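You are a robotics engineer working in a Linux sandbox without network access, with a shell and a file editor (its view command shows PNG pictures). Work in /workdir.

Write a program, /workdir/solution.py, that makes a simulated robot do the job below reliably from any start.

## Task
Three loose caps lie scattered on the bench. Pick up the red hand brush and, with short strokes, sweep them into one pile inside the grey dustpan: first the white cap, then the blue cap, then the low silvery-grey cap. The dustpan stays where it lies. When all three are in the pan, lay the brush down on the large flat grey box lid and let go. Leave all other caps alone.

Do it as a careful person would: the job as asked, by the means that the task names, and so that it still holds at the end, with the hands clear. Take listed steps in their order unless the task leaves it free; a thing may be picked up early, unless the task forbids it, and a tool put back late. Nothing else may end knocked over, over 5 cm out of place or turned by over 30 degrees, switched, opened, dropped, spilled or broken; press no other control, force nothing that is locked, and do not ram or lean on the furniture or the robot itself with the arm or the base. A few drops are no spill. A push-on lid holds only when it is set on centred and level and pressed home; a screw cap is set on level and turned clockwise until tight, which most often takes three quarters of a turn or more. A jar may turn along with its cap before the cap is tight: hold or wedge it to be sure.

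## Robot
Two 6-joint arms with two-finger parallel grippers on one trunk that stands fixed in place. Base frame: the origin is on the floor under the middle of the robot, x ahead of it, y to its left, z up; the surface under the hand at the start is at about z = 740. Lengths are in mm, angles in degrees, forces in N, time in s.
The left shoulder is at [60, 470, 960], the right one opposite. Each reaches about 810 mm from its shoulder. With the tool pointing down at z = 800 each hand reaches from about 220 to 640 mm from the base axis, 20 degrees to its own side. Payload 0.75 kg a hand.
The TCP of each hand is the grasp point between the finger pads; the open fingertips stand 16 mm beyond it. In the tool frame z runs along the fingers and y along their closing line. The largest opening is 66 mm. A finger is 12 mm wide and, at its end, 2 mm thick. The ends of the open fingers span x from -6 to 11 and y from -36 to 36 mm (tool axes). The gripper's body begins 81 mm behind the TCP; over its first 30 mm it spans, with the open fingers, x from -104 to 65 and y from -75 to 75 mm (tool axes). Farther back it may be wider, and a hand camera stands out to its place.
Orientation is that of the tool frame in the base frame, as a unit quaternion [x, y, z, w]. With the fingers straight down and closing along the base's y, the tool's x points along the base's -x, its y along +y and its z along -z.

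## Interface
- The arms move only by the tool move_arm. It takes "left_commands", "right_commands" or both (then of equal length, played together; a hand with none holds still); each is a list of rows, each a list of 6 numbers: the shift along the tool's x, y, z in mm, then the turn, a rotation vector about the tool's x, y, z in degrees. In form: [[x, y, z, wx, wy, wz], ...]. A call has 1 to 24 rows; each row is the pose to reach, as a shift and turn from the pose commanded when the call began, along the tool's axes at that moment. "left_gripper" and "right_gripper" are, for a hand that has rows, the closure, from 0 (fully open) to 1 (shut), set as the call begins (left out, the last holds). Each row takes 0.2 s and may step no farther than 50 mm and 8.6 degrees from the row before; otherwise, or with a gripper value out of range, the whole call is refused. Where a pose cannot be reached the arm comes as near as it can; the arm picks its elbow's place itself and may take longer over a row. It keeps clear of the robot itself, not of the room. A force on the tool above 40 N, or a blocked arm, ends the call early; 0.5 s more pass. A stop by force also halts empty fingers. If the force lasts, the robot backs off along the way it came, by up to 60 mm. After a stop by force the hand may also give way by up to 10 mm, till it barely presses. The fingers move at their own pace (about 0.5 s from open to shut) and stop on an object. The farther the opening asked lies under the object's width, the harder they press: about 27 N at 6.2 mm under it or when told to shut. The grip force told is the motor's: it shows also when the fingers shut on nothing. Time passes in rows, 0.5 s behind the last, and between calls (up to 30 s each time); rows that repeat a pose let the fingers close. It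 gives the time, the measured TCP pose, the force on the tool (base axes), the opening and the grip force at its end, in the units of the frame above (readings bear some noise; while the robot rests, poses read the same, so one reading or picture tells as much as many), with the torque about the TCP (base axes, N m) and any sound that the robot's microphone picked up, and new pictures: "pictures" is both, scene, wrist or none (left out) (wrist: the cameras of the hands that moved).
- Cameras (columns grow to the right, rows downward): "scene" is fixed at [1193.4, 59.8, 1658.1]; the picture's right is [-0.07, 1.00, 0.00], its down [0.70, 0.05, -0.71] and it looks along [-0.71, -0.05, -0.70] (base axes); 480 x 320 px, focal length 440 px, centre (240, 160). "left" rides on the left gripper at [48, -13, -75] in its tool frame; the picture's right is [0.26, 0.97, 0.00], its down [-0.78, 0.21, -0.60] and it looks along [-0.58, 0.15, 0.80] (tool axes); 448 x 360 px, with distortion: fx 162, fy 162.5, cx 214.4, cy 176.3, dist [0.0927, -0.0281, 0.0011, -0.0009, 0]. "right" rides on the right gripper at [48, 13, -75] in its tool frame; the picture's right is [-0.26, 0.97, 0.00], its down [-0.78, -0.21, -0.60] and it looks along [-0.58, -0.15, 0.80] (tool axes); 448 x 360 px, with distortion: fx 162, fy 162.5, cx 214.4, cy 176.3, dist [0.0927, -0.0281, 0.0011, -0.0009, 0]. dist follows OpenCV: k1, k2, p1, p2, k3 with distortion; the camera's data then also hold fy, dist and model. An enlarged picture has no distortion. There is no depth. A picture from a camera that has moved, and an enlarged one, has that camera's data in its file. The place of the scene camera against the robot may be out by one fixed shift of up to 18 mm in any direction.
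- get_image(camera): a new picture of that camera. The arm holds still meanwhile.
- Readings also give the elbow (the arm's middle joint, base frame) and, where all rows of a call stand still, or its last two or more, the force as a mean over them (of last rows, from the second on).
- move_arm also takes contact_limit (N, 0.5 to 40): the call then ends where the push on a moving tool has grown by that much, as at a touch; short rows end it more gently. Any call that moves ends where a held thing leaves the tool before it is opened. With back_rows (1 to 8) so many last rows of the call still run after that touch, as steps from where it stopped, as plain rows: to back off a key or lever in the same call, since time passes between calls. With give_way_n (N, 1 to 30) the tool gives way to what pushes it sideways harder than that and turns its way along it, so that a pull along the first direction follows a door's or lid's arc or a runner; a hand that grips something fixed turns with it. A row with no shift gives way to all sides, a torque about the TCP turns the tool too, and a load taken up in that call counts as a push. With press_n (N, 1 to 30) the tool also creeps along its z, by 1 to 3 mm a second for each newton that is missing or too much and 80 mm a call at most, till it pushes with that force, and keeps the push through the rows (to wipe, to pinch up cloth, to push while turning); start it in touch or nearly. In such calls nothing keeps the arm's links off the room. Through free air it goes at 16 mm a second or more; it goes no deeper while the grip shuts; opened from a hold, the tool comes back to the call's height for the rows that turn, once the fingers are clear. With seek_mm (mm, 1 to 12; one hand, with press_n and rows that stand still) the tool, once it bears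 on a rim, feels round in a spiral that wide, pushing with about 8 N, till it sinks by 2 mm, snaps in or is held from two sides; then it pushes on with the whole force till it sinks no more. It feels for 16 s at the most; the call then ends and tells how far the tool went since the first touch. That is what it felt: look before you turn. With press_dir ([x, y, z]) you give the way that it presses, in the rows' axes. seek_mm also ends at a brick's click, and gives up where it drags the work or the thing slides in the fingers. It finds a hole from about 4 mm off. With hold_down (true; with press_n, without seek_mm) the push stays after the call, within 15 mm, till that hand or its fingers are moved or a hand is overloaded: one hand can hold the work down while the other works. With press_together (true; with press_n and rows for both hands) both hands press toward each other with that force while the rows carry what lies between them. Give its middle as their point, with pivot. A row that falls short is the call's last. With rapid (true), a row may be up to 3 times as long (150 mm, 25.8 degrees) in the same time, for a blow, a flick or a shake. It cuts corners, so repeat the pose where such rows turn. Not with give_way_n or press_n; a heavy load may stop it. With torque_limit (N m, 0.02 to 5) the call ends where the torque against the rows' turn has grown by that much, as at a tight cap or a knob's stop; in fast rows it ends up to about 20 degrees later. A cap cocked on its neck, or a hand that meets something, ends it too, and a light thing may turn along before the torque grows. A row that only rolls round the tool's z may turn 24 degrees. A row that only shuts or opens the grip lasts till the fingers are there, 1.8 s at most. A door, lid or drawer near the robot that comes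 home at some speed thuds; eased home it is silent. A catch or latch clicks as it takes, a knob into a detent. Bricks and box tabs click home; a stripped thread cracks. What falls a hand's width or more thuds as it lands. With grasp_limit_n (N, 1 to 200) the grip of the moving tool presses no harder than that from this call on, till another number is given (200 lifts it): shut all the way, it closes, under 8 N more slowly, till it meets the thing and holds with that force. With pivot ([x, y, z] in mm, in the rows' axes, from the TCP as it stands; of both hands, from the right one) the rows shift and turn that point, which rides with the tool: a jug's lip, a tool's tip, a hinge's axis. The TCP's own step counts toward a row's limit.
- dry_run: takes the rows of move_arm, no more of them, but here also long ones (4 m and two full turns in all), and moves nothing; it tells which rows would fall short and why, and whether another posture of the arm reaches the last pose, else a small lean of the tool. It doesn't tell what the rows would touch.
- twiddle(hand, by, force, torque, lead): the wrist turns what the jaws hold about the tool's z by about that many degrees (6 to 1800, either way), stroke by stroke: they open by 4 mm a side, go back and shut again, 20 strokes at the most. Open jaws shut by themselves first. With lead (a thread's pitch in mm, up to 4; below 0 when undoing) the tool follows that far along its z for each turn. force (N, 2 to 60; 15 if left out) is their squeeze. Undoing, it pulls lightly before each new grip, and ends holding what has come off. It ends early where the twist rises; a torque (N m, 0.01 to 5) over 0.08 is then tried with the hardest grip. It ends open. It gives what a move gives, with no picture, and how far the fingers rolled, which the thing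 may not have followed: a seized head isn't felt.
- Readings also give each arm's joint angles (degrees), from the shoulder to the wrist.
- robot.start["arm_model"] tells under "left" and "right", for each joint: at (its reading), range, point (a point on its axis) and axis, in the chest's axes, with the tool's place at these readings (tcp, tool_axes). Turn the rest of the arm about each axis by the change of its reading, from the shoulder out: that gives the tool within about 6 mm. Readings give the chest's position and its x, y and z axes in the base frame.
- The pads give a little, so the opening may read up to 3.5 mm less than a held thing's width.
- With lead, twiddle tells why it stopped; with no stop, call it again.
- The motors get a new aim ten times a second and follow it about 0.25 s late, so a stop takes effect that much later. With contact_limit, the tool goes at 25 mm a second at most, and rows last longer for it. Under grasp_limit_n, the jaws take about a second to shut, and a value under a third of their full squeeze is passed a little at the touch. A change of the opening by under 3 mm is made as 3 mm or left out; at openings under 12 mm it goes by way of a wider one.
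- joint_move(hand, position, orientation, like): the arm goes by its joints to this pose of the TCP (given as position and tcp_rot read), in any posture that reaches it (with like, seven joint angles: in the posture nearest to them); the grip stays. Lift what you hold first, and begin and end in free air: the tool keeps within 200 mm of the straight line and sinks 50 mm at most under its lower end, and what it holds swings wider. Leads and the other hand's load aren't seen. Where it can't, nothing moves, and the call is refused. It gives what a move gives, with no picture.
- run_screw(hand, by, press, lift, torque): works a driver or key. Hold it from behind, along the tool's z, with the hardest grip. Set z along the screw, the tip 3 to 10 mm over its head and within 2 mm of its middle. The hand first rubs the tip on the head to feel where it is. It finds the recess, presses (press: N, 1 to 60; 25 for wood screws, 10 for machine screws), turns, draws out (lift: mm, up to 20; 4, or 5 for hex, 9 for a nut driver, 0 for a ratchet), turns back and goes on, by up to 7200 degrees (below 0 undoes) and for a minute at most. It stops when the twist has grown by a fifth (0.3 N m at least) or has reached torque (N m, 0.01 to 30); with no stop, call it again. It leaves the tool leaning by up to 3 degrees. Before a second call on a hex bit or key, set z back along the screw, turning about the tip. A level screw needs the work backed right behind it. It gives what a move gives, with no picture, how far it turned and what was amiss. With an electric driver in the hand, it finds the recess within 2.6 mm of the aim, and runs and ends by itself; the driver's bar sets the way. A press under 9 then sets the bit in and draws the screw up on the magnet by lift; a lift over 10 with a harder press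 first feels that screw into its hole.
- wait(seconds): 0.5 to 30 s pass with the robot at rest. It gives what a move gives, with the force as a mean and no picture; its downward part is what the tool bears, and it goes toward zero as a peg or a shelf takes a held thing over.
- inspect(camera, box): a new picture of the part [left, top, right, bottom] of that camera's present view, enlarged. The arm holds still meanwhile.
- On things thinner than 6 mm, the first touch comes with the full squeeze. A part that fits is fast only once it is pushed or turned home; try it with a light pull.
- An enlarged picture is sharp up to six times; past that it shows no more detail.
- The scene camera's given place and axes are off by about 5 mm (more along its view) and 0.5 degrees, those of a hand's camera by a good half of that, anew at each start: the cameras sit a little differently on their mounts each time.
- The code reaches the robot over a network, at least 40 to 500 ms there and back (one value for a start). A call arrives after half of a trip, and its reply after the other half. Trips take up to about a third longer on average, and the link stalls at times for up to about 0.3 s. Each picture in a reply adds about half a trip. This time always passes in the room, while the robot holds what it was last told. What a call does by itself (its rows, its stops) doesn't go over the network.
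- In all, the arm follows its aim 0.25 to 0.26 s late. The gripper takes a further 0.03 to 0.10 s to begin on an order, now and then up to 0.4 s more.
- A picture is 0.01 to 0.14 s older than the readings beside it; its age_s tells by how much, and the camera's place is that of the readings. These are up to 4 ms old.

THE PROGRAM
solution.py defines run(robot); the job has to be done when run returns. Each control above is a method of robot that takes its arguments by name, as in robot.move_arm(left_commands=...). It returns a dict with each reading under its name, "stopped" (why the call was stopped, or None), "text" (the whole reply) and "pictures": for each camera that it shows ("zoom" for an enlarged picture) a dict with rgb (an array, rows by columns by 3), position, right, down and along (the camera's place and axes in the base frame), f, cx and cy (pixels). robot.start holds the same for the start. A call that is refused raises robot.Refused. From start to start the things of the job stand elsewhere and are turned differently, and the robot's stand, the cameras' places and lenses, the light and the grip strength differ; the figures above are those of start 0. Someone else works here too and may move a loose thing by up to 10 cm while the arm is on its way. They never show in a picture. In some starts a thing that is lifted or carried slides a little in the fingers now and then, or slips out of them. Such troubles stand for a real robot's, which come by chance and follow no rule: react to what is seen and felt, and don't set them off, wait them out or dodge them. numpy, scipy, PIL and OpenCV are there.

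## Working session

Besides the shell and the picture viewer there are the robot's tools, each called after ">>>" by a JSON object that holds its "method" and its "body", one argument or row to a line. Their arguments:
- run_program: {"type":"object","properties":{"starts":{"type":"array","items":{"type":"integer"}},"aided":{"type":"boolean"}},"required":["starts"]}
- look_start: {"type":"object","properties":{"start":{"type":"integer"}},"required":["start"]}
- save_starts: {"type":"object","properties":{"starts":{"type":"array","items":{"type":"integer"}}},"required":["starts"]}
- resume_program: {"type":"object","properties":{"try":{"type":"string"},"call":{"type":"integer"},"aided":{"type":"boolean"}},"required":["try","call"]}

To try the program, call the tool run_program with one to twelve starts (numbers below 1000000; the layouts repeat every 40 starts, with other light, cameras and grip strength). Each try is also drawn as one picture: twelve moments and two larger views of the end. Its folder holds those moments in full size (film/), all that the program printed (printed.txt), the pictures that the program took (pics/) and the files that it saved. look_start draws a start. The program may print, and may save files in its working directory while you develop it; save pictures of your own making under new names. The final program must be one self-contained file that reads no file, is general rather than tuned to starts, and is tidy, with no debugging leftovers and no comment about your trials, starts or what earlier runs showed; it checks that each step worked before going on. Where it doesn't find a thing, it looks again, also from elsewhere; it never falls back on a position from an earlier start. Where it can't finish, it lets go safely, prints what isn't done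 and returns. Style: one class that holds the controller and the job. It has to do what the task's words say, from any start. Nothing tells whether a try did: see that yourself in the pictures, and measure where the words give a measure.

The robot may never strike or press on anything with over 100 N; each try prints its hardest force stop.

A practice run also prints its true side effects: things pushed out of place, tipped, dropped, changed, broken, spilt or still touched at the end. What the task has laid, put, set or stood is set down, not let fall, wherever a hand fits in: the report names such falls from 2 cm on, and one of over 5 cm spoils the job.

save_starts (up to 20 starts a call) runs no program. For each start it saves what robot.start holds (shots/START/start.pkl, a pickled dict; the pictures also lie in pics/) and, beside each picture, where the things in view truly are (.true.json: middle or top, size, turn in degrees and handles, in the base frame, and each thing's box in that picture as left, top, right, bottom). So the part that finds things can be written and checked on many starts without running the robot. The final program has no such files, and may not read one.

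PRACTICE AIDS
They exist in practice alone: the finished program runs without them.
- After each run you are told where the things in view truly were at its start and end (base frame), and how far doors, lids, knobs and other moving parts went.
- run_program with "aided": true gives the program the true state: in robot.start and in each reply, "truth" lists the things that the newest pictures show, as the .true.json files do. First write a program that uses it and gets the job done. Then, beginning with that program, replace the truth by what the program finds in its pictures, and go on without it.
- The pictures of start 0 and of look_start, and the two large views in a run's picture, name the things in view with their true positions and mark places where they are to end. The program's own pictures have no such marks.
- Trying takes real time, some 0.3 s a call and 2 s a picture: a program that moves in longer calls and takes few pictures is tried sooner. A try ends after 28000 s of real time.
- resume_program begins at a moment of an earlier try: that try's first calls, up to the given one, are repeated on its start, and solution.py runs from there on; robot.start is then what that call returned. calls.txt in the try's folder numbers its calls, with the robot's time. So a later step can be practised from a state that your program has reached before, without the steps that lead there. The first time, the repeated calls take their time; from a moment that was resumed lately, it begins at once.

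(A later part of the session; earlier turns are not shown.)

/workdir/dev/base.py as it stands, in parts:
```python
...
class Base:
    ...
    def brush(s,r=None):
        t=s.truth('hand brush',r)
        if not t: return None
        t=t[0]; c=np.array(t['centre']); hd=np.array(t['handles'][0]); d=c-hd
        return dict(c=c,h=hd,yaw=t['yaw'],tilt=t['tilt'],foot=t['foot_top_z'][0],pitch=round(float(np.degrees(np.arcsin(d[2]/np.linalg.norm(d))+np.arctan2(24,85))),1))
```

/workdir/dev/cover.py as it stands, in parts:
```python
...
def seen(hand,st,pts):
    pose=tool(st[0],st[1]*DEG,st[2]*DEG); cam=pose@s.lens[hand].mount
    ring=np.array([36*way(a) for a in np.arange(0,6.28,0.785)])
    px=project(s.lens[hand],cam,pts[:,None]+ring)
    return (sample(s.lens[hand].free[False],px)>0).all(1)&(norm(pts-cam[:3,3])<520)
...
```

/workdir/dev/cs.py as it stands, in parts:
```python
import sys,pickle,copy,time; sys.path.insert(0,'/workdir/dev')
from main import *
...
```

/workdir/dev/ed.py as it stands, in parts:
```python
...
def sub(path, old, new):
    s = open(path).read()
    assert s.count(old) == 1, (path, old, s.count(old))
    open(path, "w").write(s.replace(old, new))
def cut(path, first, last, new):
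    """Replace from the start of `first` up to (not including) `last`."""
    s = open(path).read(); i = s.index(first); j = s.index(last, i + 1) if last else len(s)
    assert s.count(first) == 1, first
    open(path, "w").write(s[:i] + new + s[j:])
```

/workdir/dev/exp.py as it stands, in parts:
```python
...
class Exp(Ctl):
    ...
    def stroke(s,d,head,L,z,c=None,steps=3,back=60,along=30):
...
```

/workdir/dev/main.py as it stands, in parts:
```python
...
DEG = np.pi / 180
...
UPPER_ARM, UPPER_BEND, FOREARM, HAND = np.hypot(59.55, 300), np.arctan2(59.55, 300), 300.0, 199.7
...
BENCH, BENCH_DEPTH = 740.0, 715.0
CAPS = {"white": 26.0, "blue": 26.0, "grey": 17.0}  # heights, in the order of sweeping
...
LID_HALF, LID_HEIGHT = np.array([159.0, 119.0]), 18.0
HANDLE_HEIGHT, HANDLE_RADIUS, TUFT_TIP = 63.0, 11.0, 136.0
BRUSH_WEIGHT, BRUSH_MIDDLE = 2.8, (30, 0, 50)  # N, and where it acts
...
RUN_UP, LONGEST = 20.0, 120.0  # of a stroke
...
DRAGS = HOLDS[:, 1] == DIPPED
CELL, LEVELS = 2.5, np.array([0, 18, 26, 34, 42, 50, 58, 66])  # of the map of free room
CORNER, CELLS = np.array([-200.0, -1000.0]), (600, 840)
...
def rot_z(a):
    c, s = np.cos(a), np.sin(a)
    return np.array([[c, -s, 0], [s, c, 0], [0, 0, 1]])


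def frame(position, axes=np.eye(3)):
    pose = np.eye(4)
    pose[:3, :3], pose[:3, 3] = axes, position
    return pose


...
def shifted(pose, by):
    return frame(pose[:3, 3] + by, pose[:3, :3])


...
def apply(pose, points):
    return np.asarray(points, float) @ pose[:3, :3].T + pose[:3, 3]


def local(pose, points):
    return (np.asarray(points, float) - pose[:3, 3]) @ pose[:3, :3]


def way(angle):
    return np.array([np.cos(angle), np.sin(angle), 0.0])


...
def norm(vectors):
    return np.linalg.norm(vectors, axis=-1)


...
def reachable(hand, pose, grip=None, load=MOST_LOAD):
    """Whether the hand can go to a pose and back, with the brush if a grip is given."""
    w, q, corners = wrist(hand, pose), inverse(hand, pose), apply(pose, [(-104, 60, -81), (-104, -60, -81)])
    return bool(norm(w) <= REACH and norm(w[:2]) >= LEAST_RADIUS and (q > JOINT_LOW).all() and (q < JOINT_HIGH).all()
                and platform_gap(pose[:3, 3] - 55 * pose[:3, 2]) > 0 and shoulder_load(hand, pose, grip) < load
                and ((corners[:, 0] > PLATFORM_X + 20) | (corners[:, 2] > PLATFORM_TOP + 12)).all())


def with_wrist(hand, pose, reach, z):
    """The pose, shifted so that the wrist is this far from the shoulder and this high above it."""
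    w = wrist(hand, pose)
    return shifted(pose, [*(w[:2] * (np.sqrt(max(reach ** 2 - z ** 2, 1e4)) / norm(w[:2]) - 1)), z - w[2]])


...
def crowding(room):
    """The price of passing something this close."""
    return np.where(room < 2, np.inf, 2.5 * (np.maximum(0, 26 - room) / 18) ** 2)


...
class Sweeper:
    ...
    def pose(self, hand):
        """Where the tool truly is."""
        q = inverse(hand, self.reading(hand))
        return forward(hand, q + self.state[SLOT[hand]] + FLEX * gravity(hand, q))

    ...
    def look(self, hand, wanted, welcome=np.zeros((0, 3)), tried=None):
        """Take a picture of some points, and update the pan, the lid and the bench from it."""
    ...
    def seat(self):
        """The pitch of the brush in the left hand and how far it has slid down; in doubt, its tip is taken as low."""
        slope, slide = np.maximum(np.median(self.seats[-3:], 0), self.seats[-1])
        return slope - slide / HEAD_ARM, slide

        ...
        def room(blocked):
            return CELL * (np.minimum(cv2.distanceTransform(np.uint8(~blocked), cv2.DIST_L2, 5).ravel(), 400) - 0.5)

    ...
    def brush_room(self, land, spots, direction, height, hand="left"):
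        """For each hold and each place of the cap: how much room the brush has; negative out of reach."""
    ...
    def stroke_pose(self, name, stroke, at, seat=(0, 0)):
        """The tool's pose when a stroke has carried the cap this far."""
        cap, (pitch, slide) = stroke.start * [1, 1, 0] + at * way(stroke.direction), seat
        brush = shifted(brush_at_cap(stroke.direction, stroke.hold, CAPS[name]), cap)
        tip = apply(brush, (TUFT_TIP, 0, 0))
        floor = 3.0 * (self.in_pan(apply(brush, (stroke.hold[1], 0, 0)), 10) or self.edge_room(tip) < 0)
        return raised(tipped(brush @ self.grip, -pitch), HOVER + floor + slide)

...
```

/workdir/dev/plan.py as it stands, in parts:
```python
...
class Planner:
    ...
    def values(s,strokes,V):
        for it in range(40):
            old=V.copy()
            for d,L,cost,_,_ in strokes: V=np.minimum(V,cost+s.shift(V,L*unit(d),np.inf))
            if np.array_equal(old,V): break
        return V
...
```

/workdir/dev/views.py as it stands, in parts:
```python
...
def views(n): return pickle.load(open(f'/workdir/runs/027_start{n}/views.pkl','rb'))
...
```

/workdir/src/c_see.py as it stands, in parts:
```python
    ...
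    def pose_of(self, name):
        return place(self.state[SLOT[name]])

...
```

```bash
cd /workdir && cat src/f_job.py | head -c 29000
```

```text
    # ---------------------------------------------------------------- handling the brush

    def note_fall(self):
        """The brush is no longer in the hand; the map keeps only a rough idea of where it went."""
        self.note_brush(self.pose(self.holder) @ np.linalg.inv(self.grip), BENCH)
        self.found.discard("brush")

    def note_brush(self, pose, z):
        self.guess("brush", [*pose[:2, 3], z, np.arctan2(pose[1, 0], pose[0, 0]), 0, 0])
        self.holder = None

    def footprint(self):
        """The level frame on the bench or lid under the brush's handle, with x toward its head."""
        *_, z, yaw, _, roll = self.state[SLOT["brush"]]
        z -= min(RESTS, key=lambda rest: abs(rest[2] - roll))[0]
        return frame([*apply(self.pose_of("brush"), (0, 0, HANDLE_HEIGHT))[:2], BENCH if z < BENCH + 9 else z], rot_z(yaw))

    def clasp(self, hand, grip, width, opening=66, force=200, run_in=0):
        """Shut the fingers on the brush where it is at least this wide, from this pose over its footprint."""
        if self.opening(hand) < 60:
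            self.set_grip(hand, 66)
        in_place = self.check_brush(hand)
        self.found.discard("brush")
        if not in_place:
            raise InterruptedError("the brush isn't where it was")
        target = self.footprint() @ grip
        ready = target @ frame([0, 0, -run_in])
        self.fly(hand, ready, **{hand + "_gripper": 1 - opening / 66})
        self.move({hand: self.descent(hand, ready) + straight(ready, target, 10, 5)})
        self.set_grip(hand, 0, force)
        if not width - 7 < self.opening(hand) < 42:
            self.set_grip(hand, 66)
            raise InterruptedError("the grip missed the brush")
        return target

    def take(self, hand, grip):
        """Pick the standing brush up: with the left hand by its handle, with the right by its head."""
        target = self.clasp(hand, raised(eased(hand, grip), 3), WIDTH[hand])
        if self.opening(hand) < WIDTH[hand] - 0.8:  # the brush lies behind the pads, where it can roll
            self.set_grip(hand, WIDTH[hand] + 18)
            self.move({hand: [raised(target, 6)]})
            self.set_grip(hand, 0)
        self.holder, self.grip, self.seats = hand, grip, [(0, 0)]
        self.loosen(hand, 2 * WOBBLE_SPREAD)
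        self.move({hand: self.flight(hand, target)})
        if hand == "left":
            self.settle()

    def settle(self):
        """Ease the left hand's grip for a moment, so that the head sinks till the butt rests under the camera."""
        self.set_grip("left", 0, SOFT_GRIP)
        self.play({"left": [self.sent["left"]] * 2}, pictures=True, grasp_limit_n=200, left_gripper=1.0)
        self.seats = []
        self.note_seat(self.view_of("left"))

    def touch_down(self, hand, target):
        """Lower the brush step by step, in a soft grip that lets it swing level, till the bench bears it.

        The hand then stays behind. The right hand also feels the push; the left one's camera sees the head lift.
        """
        watched = hand == "left"
        height, pitch, lags, forces = 11 + watched * self.seat()[1], 0, [], []
        self.move({hand: self.descent(hand, lifted(hand, target, 2 * height + 8))}, touching=True)
        self.set_grip(hand, 0, SOFT_GRIP)
        while height > -25 and pitch > -2 * DEG:
            pose = lifted(hand, target, height)
            self.move({hand: [pose] * 2}, touching=True, pictures=watched)
            if watched:
                self.seats = []
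                self.note_seat(self.view_of(hand))
                pitch = self.seat()[0] - np.arcsin((self.pose(hand) @ np.linalg.inv(self.grip))[2, 0])
            lags.append(self.pose(hand)[2, 3] - pose[2, 3])
            forces.append(self.reply[hand + "_wrist_force"][2])
            if pitch < 3 * DEG and lags[-1] - min(lags[0], 0) > (4.5 if lags[-1] > lags[-2:][0] + 3 else 9):
                break
            if not watched and forces[-1] > max(np.median(forces), 2) + 5:
                break
            height -= np.clip(140 * pitch, 5, 12)
        if pitch < -2 * DEG:
            self.move({hand: [lifted(hand, self.pose(hand), min(-30 * pitch, 4))]}, touching=True)

    def put(self, pose):
        """Stand the brush on its bristles in this pose, and let go."""
        hand, target = self.holder, pose @ eased(self.holder, self.grip)
        self.fly(hand, target)
        self.touch_down(hand, target)
        self.let_go(pose)

    def let_go(self, pose, opening=66, run_out=0):
        """Open the fingers on the brush, which stands in this pose, and lift the hand off it."""
        hand = self.holder
        self.relax(hand)
        self.note_brush(pose, pose[2, 3])
        self.set_grip(hand, self.opening(hand) + 5)
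        self.set_grip(hand, opening)
        if run_out:
            self.move({hand: [self.pose(hand) @ frame([0, 0, -run_out])]})
        self.move({hand: self.flight(hand, self.pose(hand))})
        self.found.add("brush")

    def get_brush(self, hand):
        """Bring the brush into this hand for sweeping, well seated."""
        if self.holder == "left" and self.seat()[0] < -4 * DEG:
            self.settle()
        if self.holder == hand == "left" and (self.seat()[1] > MOST_SLIDE or abs(self.seat()[0]) > 12 * DEG):
            self.put_aside()
        for _ in range(5):
            if self.holder == hand and self.grip is GRIP[hand]:
                return
            if not self.holder:
                self.stand_brush()
            if not self.holder and self.can_take(hand, GRIP[hand]):
                self.take(hand, GRIP[hand])
            else:
                self.hand_to(hand, [GRIP[hand]])
        raise InterruptedError(f"the brush didn't come into the {hand} hand")

    def put_aside(self):
        brush = self.pose(self.holder) @ np.linalg.inv(self.grip)
        spot = self.free_spot([(self.holder, self.grip)], brush)
        if spot is not None:
            self.put(spot)

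    def can_take(self, hand, grip, opening=66):
        brush, body = self.footprint(), body_points(grip, opening)[-6:]
        points = apply(brush, body[:, :3])
        room = self.terrain().room[level_at(points[:, 2]), cells_at(points)] - body[:, 3]
        return room.min() > 0 and all(reachable(hand, shifted(brush @ grip, 5 * way(a * DEG)), grip) for a in range(0, 360, 90))

    def stand_brush(self):
        """Make sure that the brush is on the map and stands on its bristles."""
        rolled = False
        for _ in range(7):
            if not self.known("brush"):
                self.find_brush()
            roll = self.state[SLOT["brush"]][5]
            if not roll:
                return
            rolled = roll != np.pi and not rolled and self.roll_over(np.sign(roll))
            if not rolled:
                self.hang_and_lay()
        raise RuntimeError("the brush doesn't stay on its bristles")

    def roll_over(self, side):
        """Roll the brush from its side onto its back where it lies, if a hand has room for that."""
        for along, tilt, hand, facing in product((-80, -112), (0, 15, -15), SIDE, (1, -1)):
            grips = rolling(along, side, facing, tilt * DEG)
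            path = [self.footprint() @ grip for grip in grips]
            turns = np.ptp([inverse(hand, pose) for pose in path], axis=0)
            if turns.max() < 150 * DEG and all(self.can_take(hand, grip, 44) for grip in grips[::7]):
                self.clasp(hand, grips[0], WIDTH["left"], opening=44, run_in=25)
                self.holder, self.grip = hand, pinch(along, HANDLE_HEIGHT, facing, tilt * DEG, -side * 135 * DEG)
                try:
                    self.move({hand: path}, touching=True)
                finally:
                    if self.holder:
                        self.let_go(self.footprint(), 44, run_out=30)
                self.found.discard("brush")
                return True
        return False

    def plan_laying(self):
        """A hand, its pinch on the lying brush's handle and on the hanging brush, a spot, and the way down to it."""
        roll = self.state[SLOT["brush"]][5]
        side, flip = round(np.sin(roll)), -1 if roll else 1
        z, height, last_tilt = (15, 22, 20) if side else (13 if roll else HANDLE_HEIGHT - 3, HANDLE_HEIGHT + 4, 45)
        near = self.footprint() @ frame([0, 0, 0], rot_z(np.pi * (flip < 0)))
        for along, hand, facing in product((-112, -80, -128), SIDE, (1, -1)):
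            grips = [pinch(along, z, facing, tilt * DEG) for tilt in (0, 20, 35, 48, -20, -35, -50)]
            grip = next((grip for grip in grips if self.can_take(hand, grip, 34)), None)
            if grip is None:
                continue
            arc = [(rot_y(pitch) @ [along - TUFT_TIP, 0, height], tilt)
                   for pitch, tilt in np.linspace((68, 45), (0, last_tilt), 16) * DEG]
            laying = [pinch(TUFT_TIP + at[0], at[2], flip * facing, tilt) for at, tilt in arc]
            uses = [rolling(-80, -side, f, 0)[::7] for f in (1, -1)] if side else [[GRIP[hand]], [HEAD_GRIPS[0]]]
            for use in uses:
                spot = self.free_spot([(hand, pose) for pose in laying[::15] + use], near, 80 if side else 40)
                if spot is not None:
                    return Record(hand=hand, grip=grip, hanging=pinch(along, HANDLE_HEIGHT, flip * facing, 90 * DEG),
                                  upright=pinch(along, z, facing, 0), spot=spot, opening=44 if side else 66,
                                  path=[spot @ pose for pose in laying])
        raise RuntimeError("no hand reaches the brush")

    def hang_and_lay(self):
        """Lift the brush by its handle, so that it hangs, and lay it down where there is room.

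        From its back or its bristles it comes onto its bristles, from its side onto the other side.
        """
        plan = self.plan_laying()
        hand = plan.hand
        start = self.clasp(hand, plan.grip, WIDTH["left"], opening=44, force=SOFT_GRIP)
        self.holder, self.grip = hand, plan.hanging
        upright = self.footprint() @ plan.upright

        def carry():
            reach = np.clip(norm(wrist(hand, start)), 380, 480)
            self.move({hand: self.flight(hand, with_wrist(hand, upright, reach, 0))})
            self.set_grip(hand, 0)
            self.fly(hand, plan.path[0])
            self.move({hand: self.descent(hand, plan.path[0]) + plan.path}, touching=True)
            self.let_go(plan.spot, plan.opening)

        self.persist(carry, lambda: not self.holder, 4)
        self.found.discard("brush")

    def hand_to(self, hand, grips):
        """Stand the brush where this hand can take it by one of these grips."""
        if self.holder:
            brush, givers = self.pose(self.holder) @ np.linalg.inv(self.grip), [(self.holder, self.grip)]
        else:
            brush, givers = self.pose_of("brush"), [("left", GRIP["left"]), *(("right", grip) for grip in HEAD_GRIPS)]
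            givers = [giver for giver in givers if self.can_take(*giver)]
        for giver, grip in product(givers[:6], grips[:6]):
            spot = self.free_spot([giver, (hand, grip)], brush)
            if spot is not None:
                if not self.holder:
                    self.take(*giver)
                self.put(spot)
                return
        if self.holder:
            raise RuntimeError(f"the brush can't be brought within reach of the {hand} hand")
        self.hang_and_lay()

    def lid_spot(self, grip):
        """The pose nearest the lid's middle in which the right hand can stand the brush by this grip."""
        lid, options = self.pose_of("lid"), []
        for x, y, heading in product(range(-60, 61, 15), range(-45, 46, 15), np.arange(0, 360, 15) * DEG):
            pose = frame([x, y, LID_HEIGHT], rot_z(heading))
            margin = (LID_HALF - abs(apply(pose, [(-142, 0, 0), (-25, 0, 0), (142, 0, 0)])[:, :2])).min(1)
            if margin[1:].min() > 8:
                options.append((np.hypot(x, y) + 0.6 * max(0, 20 - margin[0]), lid @ pose))
        for _, pose in sorted(options, key=lambda option: option[0]):
            if all(reachable("right", shifted(pose @ grip, 8 * way(a * DEG)), grip) for a in range(0, 360, 90)):
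                return pose
        return None

    def find_lid(self):
        views, tried = [], []
        for _ in range(3):
            corners = apply(self.pose_of("lid"), list(product(np.linspace(-159, 159, 4), (-119, 0, 119), [LID_HEIGHT + 3])))
            views.append(self.look("right", corners, tried=tried))
            if views[-1] is not None and views[-1].seen["lid"]:
                return
        self.found.discard("lid")
        self.survey()

    def lay_brush(self):
        """One step toward having the brush on the lid; sets laid once it is seen there."""
        if self.holder == "right" and self.lid_spot(self.grip) is not None:
            self.put(self.lid_spot(self.grip))
            return
        if not self.holder:
            if not self.known("brush") or local(self.pose_of("lid"), self.spot_of("brush"))[2] > 9:
                self.laid = self.brush_on_lid()
                if self.laid:
                    return
            self.stand_brush()
            self.find_lid()
            grips = [grip for grip in HEAD_GRIPS if self.can_take("right", grip)][:10]
            prices = [np.inf if spot is None else 3 * rank + norm((spot[:3, 3] - self.spot_of("lid"))[:2])
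                      for rank, spot in enumerate(map(self.lid_spot, grips))]
            if np.isfinite(prices).any():
                self.take("right", grips[np.argmin(prices)])
                return
        self.hand_to("right", [grip for grip in HEAD_GRIPS if self.lid_spot(grip) is not None])

    def brush_on_lid(self):
        self.find_brush()
        self.find_lid()
        points = local(self.pose_of("lid"), apply(self.pose_of("brush"), [(-25, 0, 57), (125, 0, 57)]))
        return bool((abs(points[:, :2]) < LID_HALF).all())

    # ---------------------------------------------------------------- sweeping

    def stroke_pose(self, name, stroke, at, seat=(0, 0)):
        """The tool's pose when a stroke has carried the cap this far."""
        cap, (pitch, slide) = stroke.start * [1, 1, 0] + at * way(stroke.direction), seat
        brush = shifted(brush_at_cap(stroke.direction, stroke.hold, CAPS[name]), cap)
        tip = apply(brush, (TUFT_TIP, 0, 0))
        floor = 3.0 * (self.in_pan(apply(brush, (stroke.hold[1], 0, 0)), 10) or self.edge_room(tip) < 0)
        return raised(tipped(brush @ self.grip, -pitch), HOVER + floor + slide)

    def sweep_stroke(self, name, stroke):
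        """One stroke. The lip catches a slow cap, so the cap is set before it and then flicked over."""
        hand, length, flick = self.holder, stroke.length, stroke.mounts and stroke.gap < LIP_GAP + 10
        if stroke.mounts:
            slant = np.cos(stroke.direction - self.state[SLOT["pan"]][3])
            length = stroke.gap + FLICK_TO / slant if flick else stroke.gap - LIP_GAP
        self.fly(hand, self.stroke_pose(name, stroke, -stroke.run_up, self.seat()), pictures=True)
        self.note_seat(self.view_of(hand))
        if self.seat()[1] > MOST_SLIDE + 3:
            return
        steps = np.linspace(-stroke.run_up, length + 7 * stroke.drags, int(np.ceil((length + stroke.run_up) / 22)) + 1)
        *push, back = [self.stroke_pose(name, stroke, at, self.seat()) for at in (*steps, length - 10 * (not stroke.drags))]
        if flick:
            self.move({hand: self.descent(hand, push[0])}, touching=True)
        self.guess(name, [*(stroke.start + length * way(stroke.direction)), 0, 0, 0])
        self.stroke = stroke
        if flick:
            self.move({hand: push[-1:]}, touching=True, rapid=True)
        else:
            self.move({hand: self.descent(hand, push[0]) + push + [push[-1], raised(back, 4)]}, touching=True)

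    def sweep_step(self):
        """Look at the next cap and give it one stroke; it counts as swept while it is seen in the pile."""
        name = next(name for name in CAPS if name not in self.swept)
        margin = {"left": np.inf, None: 55, "right": 0}[self.holder]
        hand = "right" if self.for_right_hand(name, 0 if "left" in self.stuck else margin) else "left"
        hand = "left" if "right" in self.stuck else hand
        self.get_brush(hand)
        self.find_cap(name)
        if self.pan_age > 5:
            self.find_pan("left")
            self.find_cap(name)
        if self.stroke:
            self.learn(self.stroke, self.spot_of(name))
        self.stroke = None
        if hand == "right" and not self.for_right_hand(name, 0):
            return
        self.get_brush(hand)
        stroke = self.next_stroke(name)
        if stroke:
            self.stuck.clear()
            self.sweep_stroke(name, stroke)
        elif np.isfinite(self.pile_price(self.spot_of(name))):
            self.swept = [cap for cap in self.swept if self.in_pan(self.spot_of(cap), PAN_LIP)] + [name]
        else:
            self.stuck.add(hand)
            if len(self.stuck) > self.for_right_hand(name, 0):
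                raise RuntimeError(f"the brush can't take the {name} cap to the pan's mouth")

    def for_right_hand(self, name, margin):
        cap = self.spot_of(name)
        return from_shoulder("left", cap) > EASY_SWEEP + margin and from_shoulder("right", cap) < EASY_SWEEP + 30

    # ---------------------------------------------------------------- the job

    def persist(self, step, done, tries):
        """Repeat a step till done; a step that was interrupted is taken up from the state it left."""
        mishaps = 0
        for _ in range(tries):
            try:
                step()
            except InterruptedError as mishap:
                print("trying again:", mishap)
                mishaps += 1
                if mishaps > 8:
                    break
            if done():
                return
        raise RuntimeError("too many tries")

    def withdraw(self):
        """Set down the brush if a hand still has it, and take both hands away."""
        if self.holder:
            self.put_aside()
        for hand in SIDE:
            self.rest(hand)

    def work(self):
        try:
            self.persist(self.survey, lambda: len(self.found) >= len(EDGES) + len(CAPS), 2)
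            for count in range(len(CAPS)):
                self.persist(self.sweep_step, lambda: len(self.swept) > count, 45)
            self.persist(self.lay_brush, lambda: self.laid, 14)
        except (RuntimeError, ValueError, self.robot.Refused) as trouble:
            undone = [f"the {name} cap isn't in the pan" for name in CAPS if name not in self.swept]
            print(f"stopping: {trouble}; not done:", ", ".join(undone + ["the brush isn't on the lid"]))
        for _ in range(3):
            try:
                return self.withdraw()
            except (InterruptedError, self.robot.Refused) as trouble:
                print("the hands haven't withdrawn yet:", trouble)


def run(robot):
    Sweeper(robot).work()
```

```bash
cd /workdir && cat src/f_job.py | tail -c +29001; awk 'length>120 {print FILENAME": "FNR": "$0}' src/*.py
```

```text
src/a_head.py: 210:         weight, moment = weight + BRUSH_WEIGHT, moment + BRUSH_WEIGHT * pose[:3, :3] @ (local(grip, BRUSH_MIDDLE) + [0, 0, HAND])
src/a_head.py: 211:     return (8.63 * elbow + weight * radius + (float(moment[0]) * (x + wx) + float(moment[1]) * (y + wy)) / radius) / 1000
src/c_see.py: 249:                                     blue=tint[2] - tint[0], light=np.percentile(colour[:3].mean(-1), 20) - around.mean()))
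src/d_look.py: 66:              ((340, 170, 1090), 0, -5, (430, -280, 1000), 90, 30), ((430, 130, 1000), -90, 30, (380, -330, 1080), -40, 0),
src/d_look.py: 69:              ((280, 90, 1050), -20, -10, (430, -330, 1000), 75, 25), ((560, 300, 1050), -60, 20, (520, -380, 1050), 50, 20),
src/d_look.py: 162:             return ((abs(across @ offset) < HANDLE_RADIUS * norm(across)) & (np.cross(across, axis) @ offset > 0)) @ votes
src/e_plan.py: 89:                 + np.float32(1 + length / 200 + 0.4 * (length / 140) ** 2 + crowding(cap_room) + np.where(mounts, mounting, 0)))
src/e_plan.py: 120:             run = np.minimum(brush[:, :-1], self.brush_room(land, spots - RUN_UP * way(direction), direction, CAPS[name]))
src/f_job.py: 17:         return frame([*apply(self.pose_of("brush"), (0, 0, HANDLE_HEIGHT))[:2], BENCH if z < BENCH + 9 else z], rot_z(yaw))
src/f_job.py: 129:         return room.min() > 0 and all(reachable(hand, shifted(brush @ grip, 5 * way(a * DEG)), grip) for a in range(0, 360, 90))
src/f_job.py: 242:             corners = apply(self.pose_of("lid"), list(product(np.linspace(-159, 159, 4), (-119, 0, 119), [LID_HEIGHT + 3])))
src/f_job.py: 296:         *push, back = [self.stroke_pose(name, stroke, at, self.seat()) for at in (*steps, length - 10 * (not stroke.drags))]
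```

```bash
cd /workdir && cp -r src src_065 && sed -n 240,252p src/c_see.py; echo ----; sed -n 58,76p src/d_look.py; echo ----; sed -n 152,168p src/d_look.py; echo ----; sed -n 82,92p src/e_plan.py; echo ----; sed -n 114,124p src/e_plan.py; cat dev/ed.py
```

```text
            rim = rims[max(fits, key=fits.get)]
            colour, free = self.plan_view(view, view.colour, rim + np.array([12, 20, 25, 55])[:, None, None] * circle)
            if free[2].mean() < 0.8 or norm(rim - eye) > 700 or self.edge_room(rim) < 0:
                continue
            around = np.percentile(colour[3], 65, axis=0)
            tint = np.median(colour[:2], (0, 1)) - around
            if tint[2] - tint[0] > -0.2:
                pixels = {height: project(view.lens, camera, rims[height]) for height in rims}
                found.append(Record(view=view, spot=rim, rims=rims, pixels=pixels, score=max(fits.values()),
                                    blue=tint[2] - tint[0], light=np.percentile(colour[:3].mean(-1), 20) - around.mean()))
        return found
----

    # ---------------------------------------------------------------- looking

    def survey(self):
        """Find everything, from more and more places till all is found."""
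        rounds = [
            [((380, 330, 1120), 0, 12, (340, -300, 1120), 0, -5), ((500, 330, 1090), 0, 25, (440, -330, 1100), 0, 15),
             ((470, 110, 1040), 0, 20, (380, -380, 1080), 70, 5), ((280, 130, 1100), 0, -10, (380, -280, 1000), 90, 20),
             ((340, 170, 1090), 0, -5, (430, -280, 1000), 90, 30), ((430, 130, 1000), -90, 30, (380, -330, 1080), -40, 0),
             ((400, 260, 1060), -75, 12, (330, -540, 1100), -20, 0)],
            [((420, 420, 1090), 60, 10, (400, -200, 1050), 40, 10), ((380, 150, 1050), -30, 5, (330, -420, 1150), 0, 0),
             ((280, 90, 1050), -20, -10, (430, -330, 1000), 75, 25), ((560, 300, 1050), -60, 20, (520, -380, 1050), 50, 20),
             ((330, 450, 1150), 0, 0, (420, -540, 1100), 0, 20)]]
        views = []
        for stations in rounds:
            for station in stations:
                targets = {hand: tool(at, heading * DEG, tilt * DEG)
                           for hand, (at, heading, tilt) in zip(SIDE, (station[:3], station[3:]))}
                self.move({hand: self.flight(hand, target) for hand, target in targets.items()}, pictures=True)
----
        pink = np.median(red - green - 0.2 * np.maximum(0, green - blue), 0)
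        slope = slopes[np.clip(pink - 0.12, -0.1, 0.03).cumsum().argmax()]
        pixels = grid((170, 1), (440, 170), 3, 0)[..., :2].reshape(-1, 2)
        rays = cv2.undistortPoints(((pixels - lens.centre) / lens.focal)[:, None], np.eye(3), np.array(lens.dist))[:, 0]
        rays = np.column_stack([rays, np.ones(len(rays))]) @ camera[:3, :3].T
        votes = np.where(sample(view.red, pixels[None])[0] > 0.25, 1, -0.6)

        def agreement(seat):
            axis, offset = rot_y(slope - seat[0] / HEAD_ARM)[:, 0], middle + [0, seat[1], -seat[0]] - camera[:3, 3]
            across = np.cross(axis, rays)
            return ((abs(across @ offset) < HANDLE_RADIUS * norm(across)) & (np.cross(across, axis) @ offset > 0)) @ votes

        slide, _ = max(product(range(-12, 27), (-3, -1.5, 0, 1.5, 3)), key=agreement)
        self.seats.append((slope, slide + 3.5))  # the handle's corners make it look that much nearer

    def seat(self):
        """The pitch of the brush in the left hand and how far it has slid down; in doubt, its tip is taken as low."""
----
        mouth = (abs(end[:, 1]) < PAN_HALF) & (end[:, 0] < PAN_DEPTH) & (abs(turn) < 50 * DEG)
        mounts = mouth & (start[:, 0] < OVER_LIP) & (end[:, 0] > -38)
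        mounting = np.where(end[:, 0] < -12, np.inf, 1 + (start[:, 0] < -55) + 6 * turn ** 2)
        awkward = 0.9 * roll ** 2 + 0.15 * (along < 50) + 0.35 * (along > 100) + 1.2 * (pitch - 3 * DEG)
        awkward += 0.7 * (pitch == 5.5 * DEG) + (along == DIPPED) * (4 + abs(side) * np.where(pitch < 20 * DEG, 3, 0.7))
        unfit = 14 * roll ** 2 + 1.5 * (along < 50) + 8 * (pitch - 3 * DEG) + 1e3 * (along == DIPPED)
        return (np.float32(awkward) + crowding(brush_room) + np.float32(unfit) * mounts
                + np.float32(1 + length / 200 + 0.4 * (length / 140) ** 2 + crowding(cap_room) + np.where(mounts, mounting, 0)))

    def pile_price(self, spots):
        """The price of leaving the next cap at these places: low where it adds well to the pile."""
----
                 ([0, 1], [1, 4], [1, 2], [1, 1])]
        for a, b in steps:
            turn, step = np.arctan2(b, a), 10 * np.array([a, b, 0])
            direction = self.state[SLOT["pan"]][3] + turn
            brush = np.pad(self.brush_room(land, spots, direction, CAPS[name]), ((0, 0), (0, 1)))
            cap = np.append(self.cap_room(land, spots, turn), 0)
            run = np.minimum(brush[:, :-1], self.brush_room(land, spots - RUN_UP * way(direction), direction, CAPS[name]))
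            run[DRAGS], path = brush[DRAGS, :-1], np.inf
            for count in range(1, int((LONGEST + 5) / norm(step)) + 1):
                target = number[np.clip(rows + count * a, 0, 190), np.clip(columns + count * b, 0, 190)]
                run, path = np.minimum(run, brush[:, target]), np.minimum(path, cap[target])
A, B, C, D, E, F = ("/workdir/src/%s.py" % n for n in "a_head b_move c_see d_look e_plan f_job".split())
def sub(path, old, new):
    s = open(path).read()
    assert s.count(old) == 1, (path, old, s.count(old))
    open(path, "w").write(s.replace(old, new))
def cut(path, first, last, new):
    """Replace from the start of `first` up to (not including) `last`."""
    s = open(path).read(); i = s.index(first); j = s.index(last, i + 1) if last else len(s)
    assert s.count(first) == 1, first
    open(path, "w").write(s[:i] + new + s[j:])
```

```bash
cd /workdir/dev && cat > /tmp/e1.py <<'EOF'
import sys; sys.path.insert(0,'/workdir/dev')
from ed import *
sub(A, """        weight, moment = weight + BRUSH_WEIGHT, moment + BRUSH_WEIGHT * pose[:3, :3] @ (local(grip, BRUSH_MIDDLE) + [0, 0, HAND])
    return (8.63 * elbow + weight * radius + (float(moment[0]) * (x + wx) + float(moment[1]) * (y + wy)) / radius) / 1000
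""", """        weight += BRUSH_WEIGHT
        moment = moment + BRUSH_WEIGHT * pose[:3, :3] @ (local(grip, BRUSH_MIDDLE) + [0, 0, HAND])
    outward = (float(moment[0]) * (x + wx) + float(moment[1]) * (y + wy)) / radius
    return (8.63 * elbow + weight * radius + outward) / 1000
""")
sub(C, """                found.append(Record(view=view, spot=rim, rims=rims, pixels=pixels, score=max(fits.values()),
                                    blue=tint[2] - tint[0], light=np.percentile(colour[:3].mean(-1), 20) - around.mean()))
""", """                light = np.percentile(colour[:3].mean(-1), 20) - around.mean()
                found.append(Record(view=view, spot=rim, rims=rims, pixels=pixels, score=max(fits.values()),
                                    blue=tint[2] - tint[0], light=light))
""")
cut(D, "        rounds = [\n", "        views = []\n        for stations in rounds", "")
sub(D, "for stations in rounds:", "for stations in SURVEY:")
sub(A, "CELL, LEVELS = ", '''# Rounds of places to look from: position, heading and tilt in degrees of the left hand, then of the right.
SURVEY = [[((380, 330, 1120), 0, 12, (340, -300, 1120), 0, -5),
           ((500, 330, 1090), 0, 25, (440, -330, 1100), 0, 15),
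           ((470, 110, 1040), 0, 20, (380, -380, 1080), 70, 5),
           ((280, 130, 1100), 0, -10, (380, -280, 1000), 90, 20),
           ((340, 170, 1090), 0, -5, (430, -280, 1000), 90, 30),
           ((430, 130, 1000), -90, 30, (380, -330, 1080), -40, 0),
           ((400, 260, 1060), -75, 12, (330, -540, 1100), -20, 0)],
          [((420, 420, 1090), 60, 10, (400, -200, 1050), 40, 10),
           ((380, 150, 1050), -30, 5, (330, -420, 1150), 0, 0),
           ((280, 90, 1050), -20, -10, (430, -330, 1000), 75, 25),
           ((560, 300, 1050), -60, 20, (520, -380, 1050), 50, 20),
           ((330, 450, 1150), 0, 0, (420, -540, 1100), 0, 20)]]
CELL, LEVELS = ''')
sub(D, """            return ((abs(across @ offset) < HANDLE_RADIUS * norm(across)) & (np.cross(across, axis) @ offset > 0)) @ votes
""", """            ahead = np.cross(across, axis) @ offset > 0
            return (ahead & (abs(across @ offset) < HANDLE_RADIUS * norm(across))) @ votes
""")
sub(E, """        return (np.float32(awkward) + crowding(brush_room) + np.float32(unfit) * mounts
                + np.float32(1 + length / 200 + 0.4 * (length / 140) ** 2 + crowding(cap_room) + np.where(mounts, mounting, 0)))
""", """        travel = 1 + length / 200 + 0.4 * (length / 140) ** 2 + crowding(cap_room) + np.where(mounts, mounting, 0)
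        return np.float32(awkward) + crowding(brush_room) + np.float32(unfit) * mounts + np.float32(travel)
""")
sub(E, """            run = np.minimum(brush[:, :-1], self.brush_room(land, spots - RUN_UP * way(direction), direction, CAPS[name]))
""", """            run_up = self.brush_room(land, spots - RUN_UP * way(direction), direction, CAPS[name])
            run = np.minimum(brush[:, :-1], run_up)
""")
sub(F, """        return frame([*apply(self.pose_of("brush"), (0, 0, HANDLE_HEIGHT))[:2], BENCH if z < BENCH + 9 else z], rot_z(yaw))
""", """        x, y, _ = apply(self.pose_of("brush"), (0, 0, HANDLE_HEIGHT))
        return frame([x, y, BENCH if z < BENCH + 9 else z], rot_z(yaw))
""")
sub(F, """        return room.min() > 0 and all(reachable(hand, shifted(brush @ grip, 5 * way(a * DEG)), grip) for a in range(0, 360, 90))
""", """        return room.min() > 0 and well_within_reach(hand, brush, grip, 5)
""")
sub(F, """            if all(reachable("right", shifted(pose @ grip, 8 * way(a * DEG)), grip) for a in range(0, 360, 90)):
""", """            if well_within_reach("right", pose, grip, 8):
""")
sub(A, "def with_wrist(", '''def well_within_reach(hand, brush, grip, margin):
    """Whether the hand can hold the brush by this grip even if it stands this far off the given pose."""
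    return all(reachable(hand, shifted(brush @ grip, margin * way(a * DEG)), grip) for a in range(0, 360, 90))


def with_wrist(''')
sub(F, """        views, tried = [], []
        for _ in range(3):
            corners = apply(self.pose_of("lid"), list(product(np.linspace(-159, 159, 4), (-119, 0, 119), [LID_HEIGHT + 3])))
            views.append(self.look("right", corners, tried=tried))
            if views[-1] is not None and views[-1].seen["lid"]:
                return
""", """        points, tried = list(product(np.linspace(-159, 159, 4), (-119, 0, 119), [LID_HEIGHT + 3])), []
        for _ in range(3):
            view = self.look("right", apply(self.pose_of("lid"), points), tried=tried)
            if view is not None and view.seen["lid"]:
                return
""")
sub(F, """        *push, back = [self.stroke_pose(name, stroke, at, self.seat()) for at in (*steps, length - 10 * (not stroke.drags))]
""", """        push = [self.stroke_pose(name, stroke, at, self.seat()) for at in steps]
        back = self.stroke_pose(name, stroke, length - 10 * (not stroke.drags), self.seat())
""")
EOF
python3 /tmp/e1.py && cd /workdir && ./build.sh && awk 'length>120 {print FILENAME": "FNR": "$0}' src/*.py; grep -n "for a in range(0, 360, 90)" src/*.py; cat src/c_see.py
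```

```text
1733 ../dev/main.py
src/a_head.py:244:    return all(reachable(hand, shifted(brush @ grip, margin * way(a * DEG)), grip) for a in range(0, 360, 90))
src/e_plan.py:225:                   for held in (grip, eased(hand, grip)) for a in range(0, 360, 90)):

    # ---------------------------------------------------------------- the map

    def known(self, name):
        return name in self.found

    def pose_of(self, name):
        return place(self.state[SLOT[name]])

    def spot_of(self, name):
        return self.state[SLOT[name]][:3].copy()

    def reset(self, name, value, spread):
        """Set an entry of the state anew, independent of all that was learnt."""
        slot = SLOT[name]
        self.state[slot] = value
        self.cov[slot, :], self.cov[:, slot] = 0, 0
        self.cov[slot, slot] = np.diag(np.square(spread))

    def loosen(self, name, spread):
        self.cov[SLOT[name], SLOT[name]] += np.diag(np.square(spread))

    def guess(self, name, value):
        """Put a thing on the map at a rough place."""
        height, tilt = (3, 1.5 * DEG) if name == "brush" else (0.5, 0)
        self.reset(name, value, [60, 60, height, 0 if name in CAPS else 0.3, tilt, 0])

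    def view_of(self, hand):
        """The newest picture of a hand's camera, prepared for measuring."""
        picture = self.reply["pictures"][hand]
        colour = np.log(cv2.GaussianBlur(picture["rgb"].astype(np.float32), (0, 0), 0.7) + 15)
        red = np.clip((colour[..., 0] - colour[..., 1:].max(-1) - 0.1) / 0.6, 0, 1)
        joints = inverse(hand, self.reading(hand))
        camera = frame(picture["position"], np.column_stack([picture[k] for k in ("right", "down", "along")]))
        lens = Record(focal=np.array([picture["f"], picture.get("fy", picture["f"])]),
                      centre=np.array([picture["cx"], picture["cy"]]) - 0.5, dist=picture.get("dist", np.zeros(5)),
                      mount=np.linalg.inv(forward(hand, joints)) @ camera,
                      free={held: free_mask(hand, held, red.shape, picture["cx"]) for held in (False, True)})
        self.lens[hand] = lens
        return Record(hand=hand, lens=lens, joints=joints + FLEX * gravity(hand, joints), colour=colour, red=red,
                      grey=colour.mean(-1), free=lens.free[self.holder == hand])

    @staticmethod
    def camera(view, state):
        """Where the camera truly was, by this state."""
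        joints = view.joints + state[SLOT[view.hand]] + state[SLOT["wobble"]]
        return forward(view.hand, joints) @ view.lens.mount @ place(state[SLOT[view.hand + " camera"]])

    def plan_view(self, view, image, points):
        """A picture's values at a grid of points, and where they are in free view."""
        pixels = project(view.lens, self.camera(view, self.state), points)
        return sample(image, pixels), sample(view.free, pixels)

    def solve(self, view, name, points, pixels, normals, sigma, start):
        """Fit the state so that a thing's points lie on these pixels, along the normals.

        Returns the state, its covariance, the misses in pixels and how surprising the fit is.
        """
        def misses(state):
            seen = project(view.lens, self.camera(view, state), apply(place(state[SLOT[name]]), points))
            return ((seen - pixels) * normals).sum(-1)

        active = [i for key in (view.hand, view.hand + " camera", "wobble", name)
                  for i in range(SLOT[key].start, SLOT[key].stop) if self.cov[i, i] > 0]
        state, slope = start, np.zeros((len(points), len(start)))
        for step in range(6):
            miss = misses(state)
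            if step % 3 == 0:
                for i in active:
                    slope[:, i] = (misses(state + 1e-4 * (np.arange(len(state)) == i)) - miss) / 1e-4
            noise = sigma ** 2 * (1 + (miss / (3.0 if step < 2 else 1.0)) ** 2 * (name not in CAPS))
            spread = slope @ self.cov @ slope.T
            total = spread + np.diag(noise)
            pull = np.linalg.solve(total, slope @ (state - self.state) - miss)
            state = self.state + self.cov @ slope.T @ pull
        shared = slope @ self.cov
        return state, self.cov - shared.T @ np.linalg.solve(total, shared), misses(state), pull @ spread @ pull

    def accept(self, name, state, cov):
        self.state, self.cov = state, (cov + cov.T) / 2
        self.reset("wobble", 0, WOBBLE_SPREAD)
        self.found.add(name)

    # ---------------------------------------------------------------- things with straight edges

    def match(self, view, name, value, span, turns, most):
        """The best places of a thing's outline within span of value, as states with their scores."""
        step, pose = 4.0, place(value)
        eye = self.camera(view, self.state)[:3, 3]
        near = len(turns) < 30
        outlines = []
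        for turn in turns:
            pose = place(value + [0, 0, 0, turn, 0, 0])
            points, _, dark = edge_samples(name, local(pose, eye if near else value[:3] + [0, 0, 600]))
            if name == "pan" and not near:
                points, dark = points[points[:, 0] <= PAN_LIP], dark[points[:, 0] <= PAN_LIP]
            outlines.append((apply(pose, points), dark @ pose[:3, :3].T))
        level = outlines[0][0][:, 2].mean()
        if near:
            outlines = [(eye + (p - eye) * (level - eye[2]) / (p[:, 2:] - eye[2]), d) for p, d in outlines]
        every = np.concatenate([p[:, :2] for p, _ in outlines])
        low, count = every.min(0) - span, (2 * np.asarray(span) / step).astype(int) + 1
        image, free = self.plan_view(view, view.red if name == "brush" else view.grey,
                                     grid(low, every.max(0) + span + 3 * step, step, level))
        gx, gy = np.gradient(cv2.GaussianBlur(image, (0, 0), 1.0))
        scale = free / (np.hypot(gx, gy) + (0.008 if name == "lid" else 0.025))
        gx, gy, toll = gx * scale, gy * scale, np.float32(0.3) * free
        scores = np.zeros((len(turns), *count), np.float32)
        for score, (points, dark) in zip(scores, outlines):
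            fields = {}
            for (i, j), (dx, dy) in zip(np.rint((points[:, :2] - span - low) / step).astype(int), dark[:, :2].tolist()):
                if (dx, dy) not in fields:
                    fields[dx, dy] = -(gx * dx + gy * dy) / max(np.hypot(dx, dy), 0.1) - toll
                score += fields[dx, dy][i:i + count[0], j:j + count[1]]
        shifts = (np.moveaxis(np.indices(count), 0, -1) * step - span)
        if near:
            scores -= 1.5 * np.log1p((norm(shifts) / 10) ** 2 + (np.array(turns)[:, None, None] / (4 * DEG)) ** 2)
        best = scores.max(0)
        return [(value + [*shifts[i, j], 0, turns[scores[:, i, j].argmax()], 0, 0], best[i, j])
                for i, j in peaks(best, -np.inf, 5, most)]

    def snap(self, view, name, state, span):
        """For each visible edge point of a thing, the nearby edge in the picture."""
        camera, pose = self.camera(view, state), place(state[SLOT[name]])
        points, along, dark = edge_samples(name, local(pose, camera[:3, 3]))
        pixels, ahead, aside = (project(view.lens, camera, apply(pose, points + by)) for by in (0, along, dark))
        normals = (ahead - pixels)[:, ::-1] * [1, -1] / np.maximum(norm(ahead - pixels), 1e-9)[:, None]
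        normals *= np.sign(((aside - pixels) * normals).sum(-1))[:, None]
        offsets = np.arange(-span - 1, span + 1.1, 0.25)
        profile = sample(view.red if name == "brush" else view.grey,
                         pixels[:, None] + offsets[:, None] * normals[:, None])
        drop, offsets = profile[:, :-8] - profile[:, 8:], offsets[4:-4]
        best = (drop * np.exp(-0.5 * (offsets / span) ** 2)).argmax(1)
        visible = (sample(view.free, pixels[None])[0] > 0) & (norm(apply(pose, points) - camera[:3, 3]) < 800)
        least = {"brush": 0.2, "lid": 0.025}.get(name, 0.07)
        good = visible & (drop[np.arange(len(best)), best] > least) & (abs(offsets[best]) < span)
        return points[good], (pixels + offsets[best, None] * normals)[good], normals[good], visible.sum()

    def fit(self, view, name, value):
        """Pull a thing's outline from value onto the picture's edges; the map stays as it is."""
        state = self.state.copy()
        state[SLOT[name]] = value
        for span in (14, 7, 3, 2) if name == "brush" else (5, 3, 2):
            points, pixels, normals, visible = self.snap(view, name, state, span)
            if len(points) < 10:
                return Record(score=-np.inf, sure=False, visible=visible)
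            state, cov, miss, surprise = self.solve(view, name, points, pixels, normals, 1.5, state)
        hits = int((abs(miss) < 1).sum())
        return Record(state=state, cov=cov, surprise=surprise, visible=visible, score=hits - 0.7 * (visible - hits),
                      sure=hits >= max(14, 0.55 * visible))

    def try_anew(self, view, name, value):
        """Like fit, but as if the thing had never been seen."""
        kept = self.state.copy(), self.cov.copy()
        self.guess(name, value)
        result = self.fit(view, name, value)
        self.state, self.cov = kept
        return result

    def track(self, view, name):
        """Update a known thing from a view: True if seen, False if missing, None if out of view."""
        value = self.state[SLOT[name]].copy()
        expected = self.snap(view, name, self.state, 2)[3]
        if expected < 14:
            return None
        span, turns = (40, 2) if name == "bench" else (110, 7)
        (value, _), = self.match(view, name, value, (span, span), np.arange(-turns, turns + 1) * 3 * DEG, 1)
        result = self.fit(view, name, value)
        if name != "bench" and (not result.sure or result.surprise > 25):
            result = self.try_anew(view, name, value)
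            result.sure &= result.score > 18
        if not result.sure or result.surprise > 25:
            return False if expected > 25 else None
        self.accept(name, result.state, result.cov)
        return True

    def search(self, views, name, middle, span, turns, z=BENCH, pitch=0.0, roll=0.0):
        """Look for a thing anywhere in a region of these views and put it on the map."""
        rough = [(score, view, value) for view in views
                 for value, score in self.match(view, name, np.array([*middle, z, 0, pitch, roll]), span, turns, 2)]
        results = []
        for _, view, value in sorted(rough, key=lambda found: -found[0])[:4]:
            starts = [value]
            if name == "pan":
                starts.append(value + [*(PAN_LIP * way(value[3])), np.pi, 0, 0])
            for start in starts:
                (start, _), = self.match(view, name, start, (24, 24), np.arange(-2, 3) * 2 * DEG, 1)
                results.append((self.try_anew(view, name, start), view))
        best, first = max(results, key=lambda found: found[0].score)
        if not best.sure or best.score < 15:
            return False
        self.accept(name, best.state, best.cov)
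        for view in views:
            if view is not first:
                self.track(view, name)
        return True

    def search_brush(self, views, middle, span, z=BENCH):
        """Search for the brush in each way that it can rest and point; keep what all views bear out best."""
        before, outcomes = (self.state, self.cov), []
        for (height, pitch, roll), turns in product(RESTS, np.split(ALL_ROUND, 2)):
            self.state, self.cov = (part.copy() for part in before)
            if self.search(views, "brush", middle, span, turns, z + height, pitch, roll):
                support = [self.brush_support(view) for view in views]
                outcomes.append((sum(support) + 5 * (roll == 0), self.state, self.cov))
        _, self.state, self.cov = max(outcomes, key=lambda outcome: outcome[0], default=(0, *before))
        return bool(outcomes)

    def brush_support(self, view):
        """How well a view agrees with the map's brush: in its outline, and in where the yellow bristles are."""
        points, _, _, visible = self.snap(view, "brush", self.state, 2)
        brush, support = self.pose_of("brush"), 1.7 * len(points) - 0.7 * visible
        eye = local(brush, self.camera(view, self.state)[:3, 3])
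        if visible > 20 and eye[2] < abs(eye[1]):
            colour, free = self.plan_view(view, view.colour, apply(brush, grid((10, -8), (110, 9), 4, 22)))
            yellow = colour[..., 1] - colour[..., 2] - np.median(view.colour[:110, :, 1] - view.colour[:110, :, 2])
            support += 15 * free.mean() * np.sign(np.median(yellow) - 0.13)
        return support

    # ---------------------------------------------------------------- caps

    def rings(self, view, low, high):
        """What looks like a cap in a region: its rim's middle, and how blue and how white it is."""
        def response(z):
            return ring_response(*self.plan_view(view, view.colour, grid(low, high, 2.0, z)), 2.0)

        foot = response(BENCH + 2)
        scores = {height: 0.6 * response(BENCH + height + 1) + 0.4 * foot for height in set(CAPS.values())}
        circle = np.array([way(a) for a in np.arange(0, 360, 15) * DEG])
        camera, found = self.camera(view, self.state), []
        eye = camera[:3, 3]
        for i, j in peaks(np.maximum(*scores.values()), 0.42, 18, 6):
            around = np.s_[max(i - 4, 0):i + 5, max(j - 4, 0):j + 5]
            rims, fits = {}, {}
            for height, score in scores.items():
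                fits[height] = score[around].max()
                weight = np.maximum(score[around] - 0.8 * fits[height], 1e-9)
                cells = grid(low, high, 2.0, BENCH + height + 1)[around]
                rims[height] = (cells * weight[..., None]).sum((0, 1)) / weight.sum()
            rim = rims[max(fits, key=fits.get)]
            colour, free = self.plan_view(view, view.colour, rim + np.array([12, 20, 25, 55])[:, None, None] * circle)
            if free[2].mean() < 0.8 or norm(rim - eye) > 700 or self.edge_room(rim) < 0:
                continue
            around = np.percentile(colour[3], 65, axis=0)
            tint = np.median(colour[:2], (0, 1)) - around
            if tint[2] - tint[0] > -0.2:
                pixels = {height: project(view.lens, camera, rims[height]) for height in rims}
                light = np.percentile(colour[:3].mean(-1), 20) - around.mean()
                found.append(Record(view=view, spot=rim, rims=rims, pixels=pixels, score=max(fits.values()),
                                    blue=tint[2] - tint[0], light=light))
        return found
```

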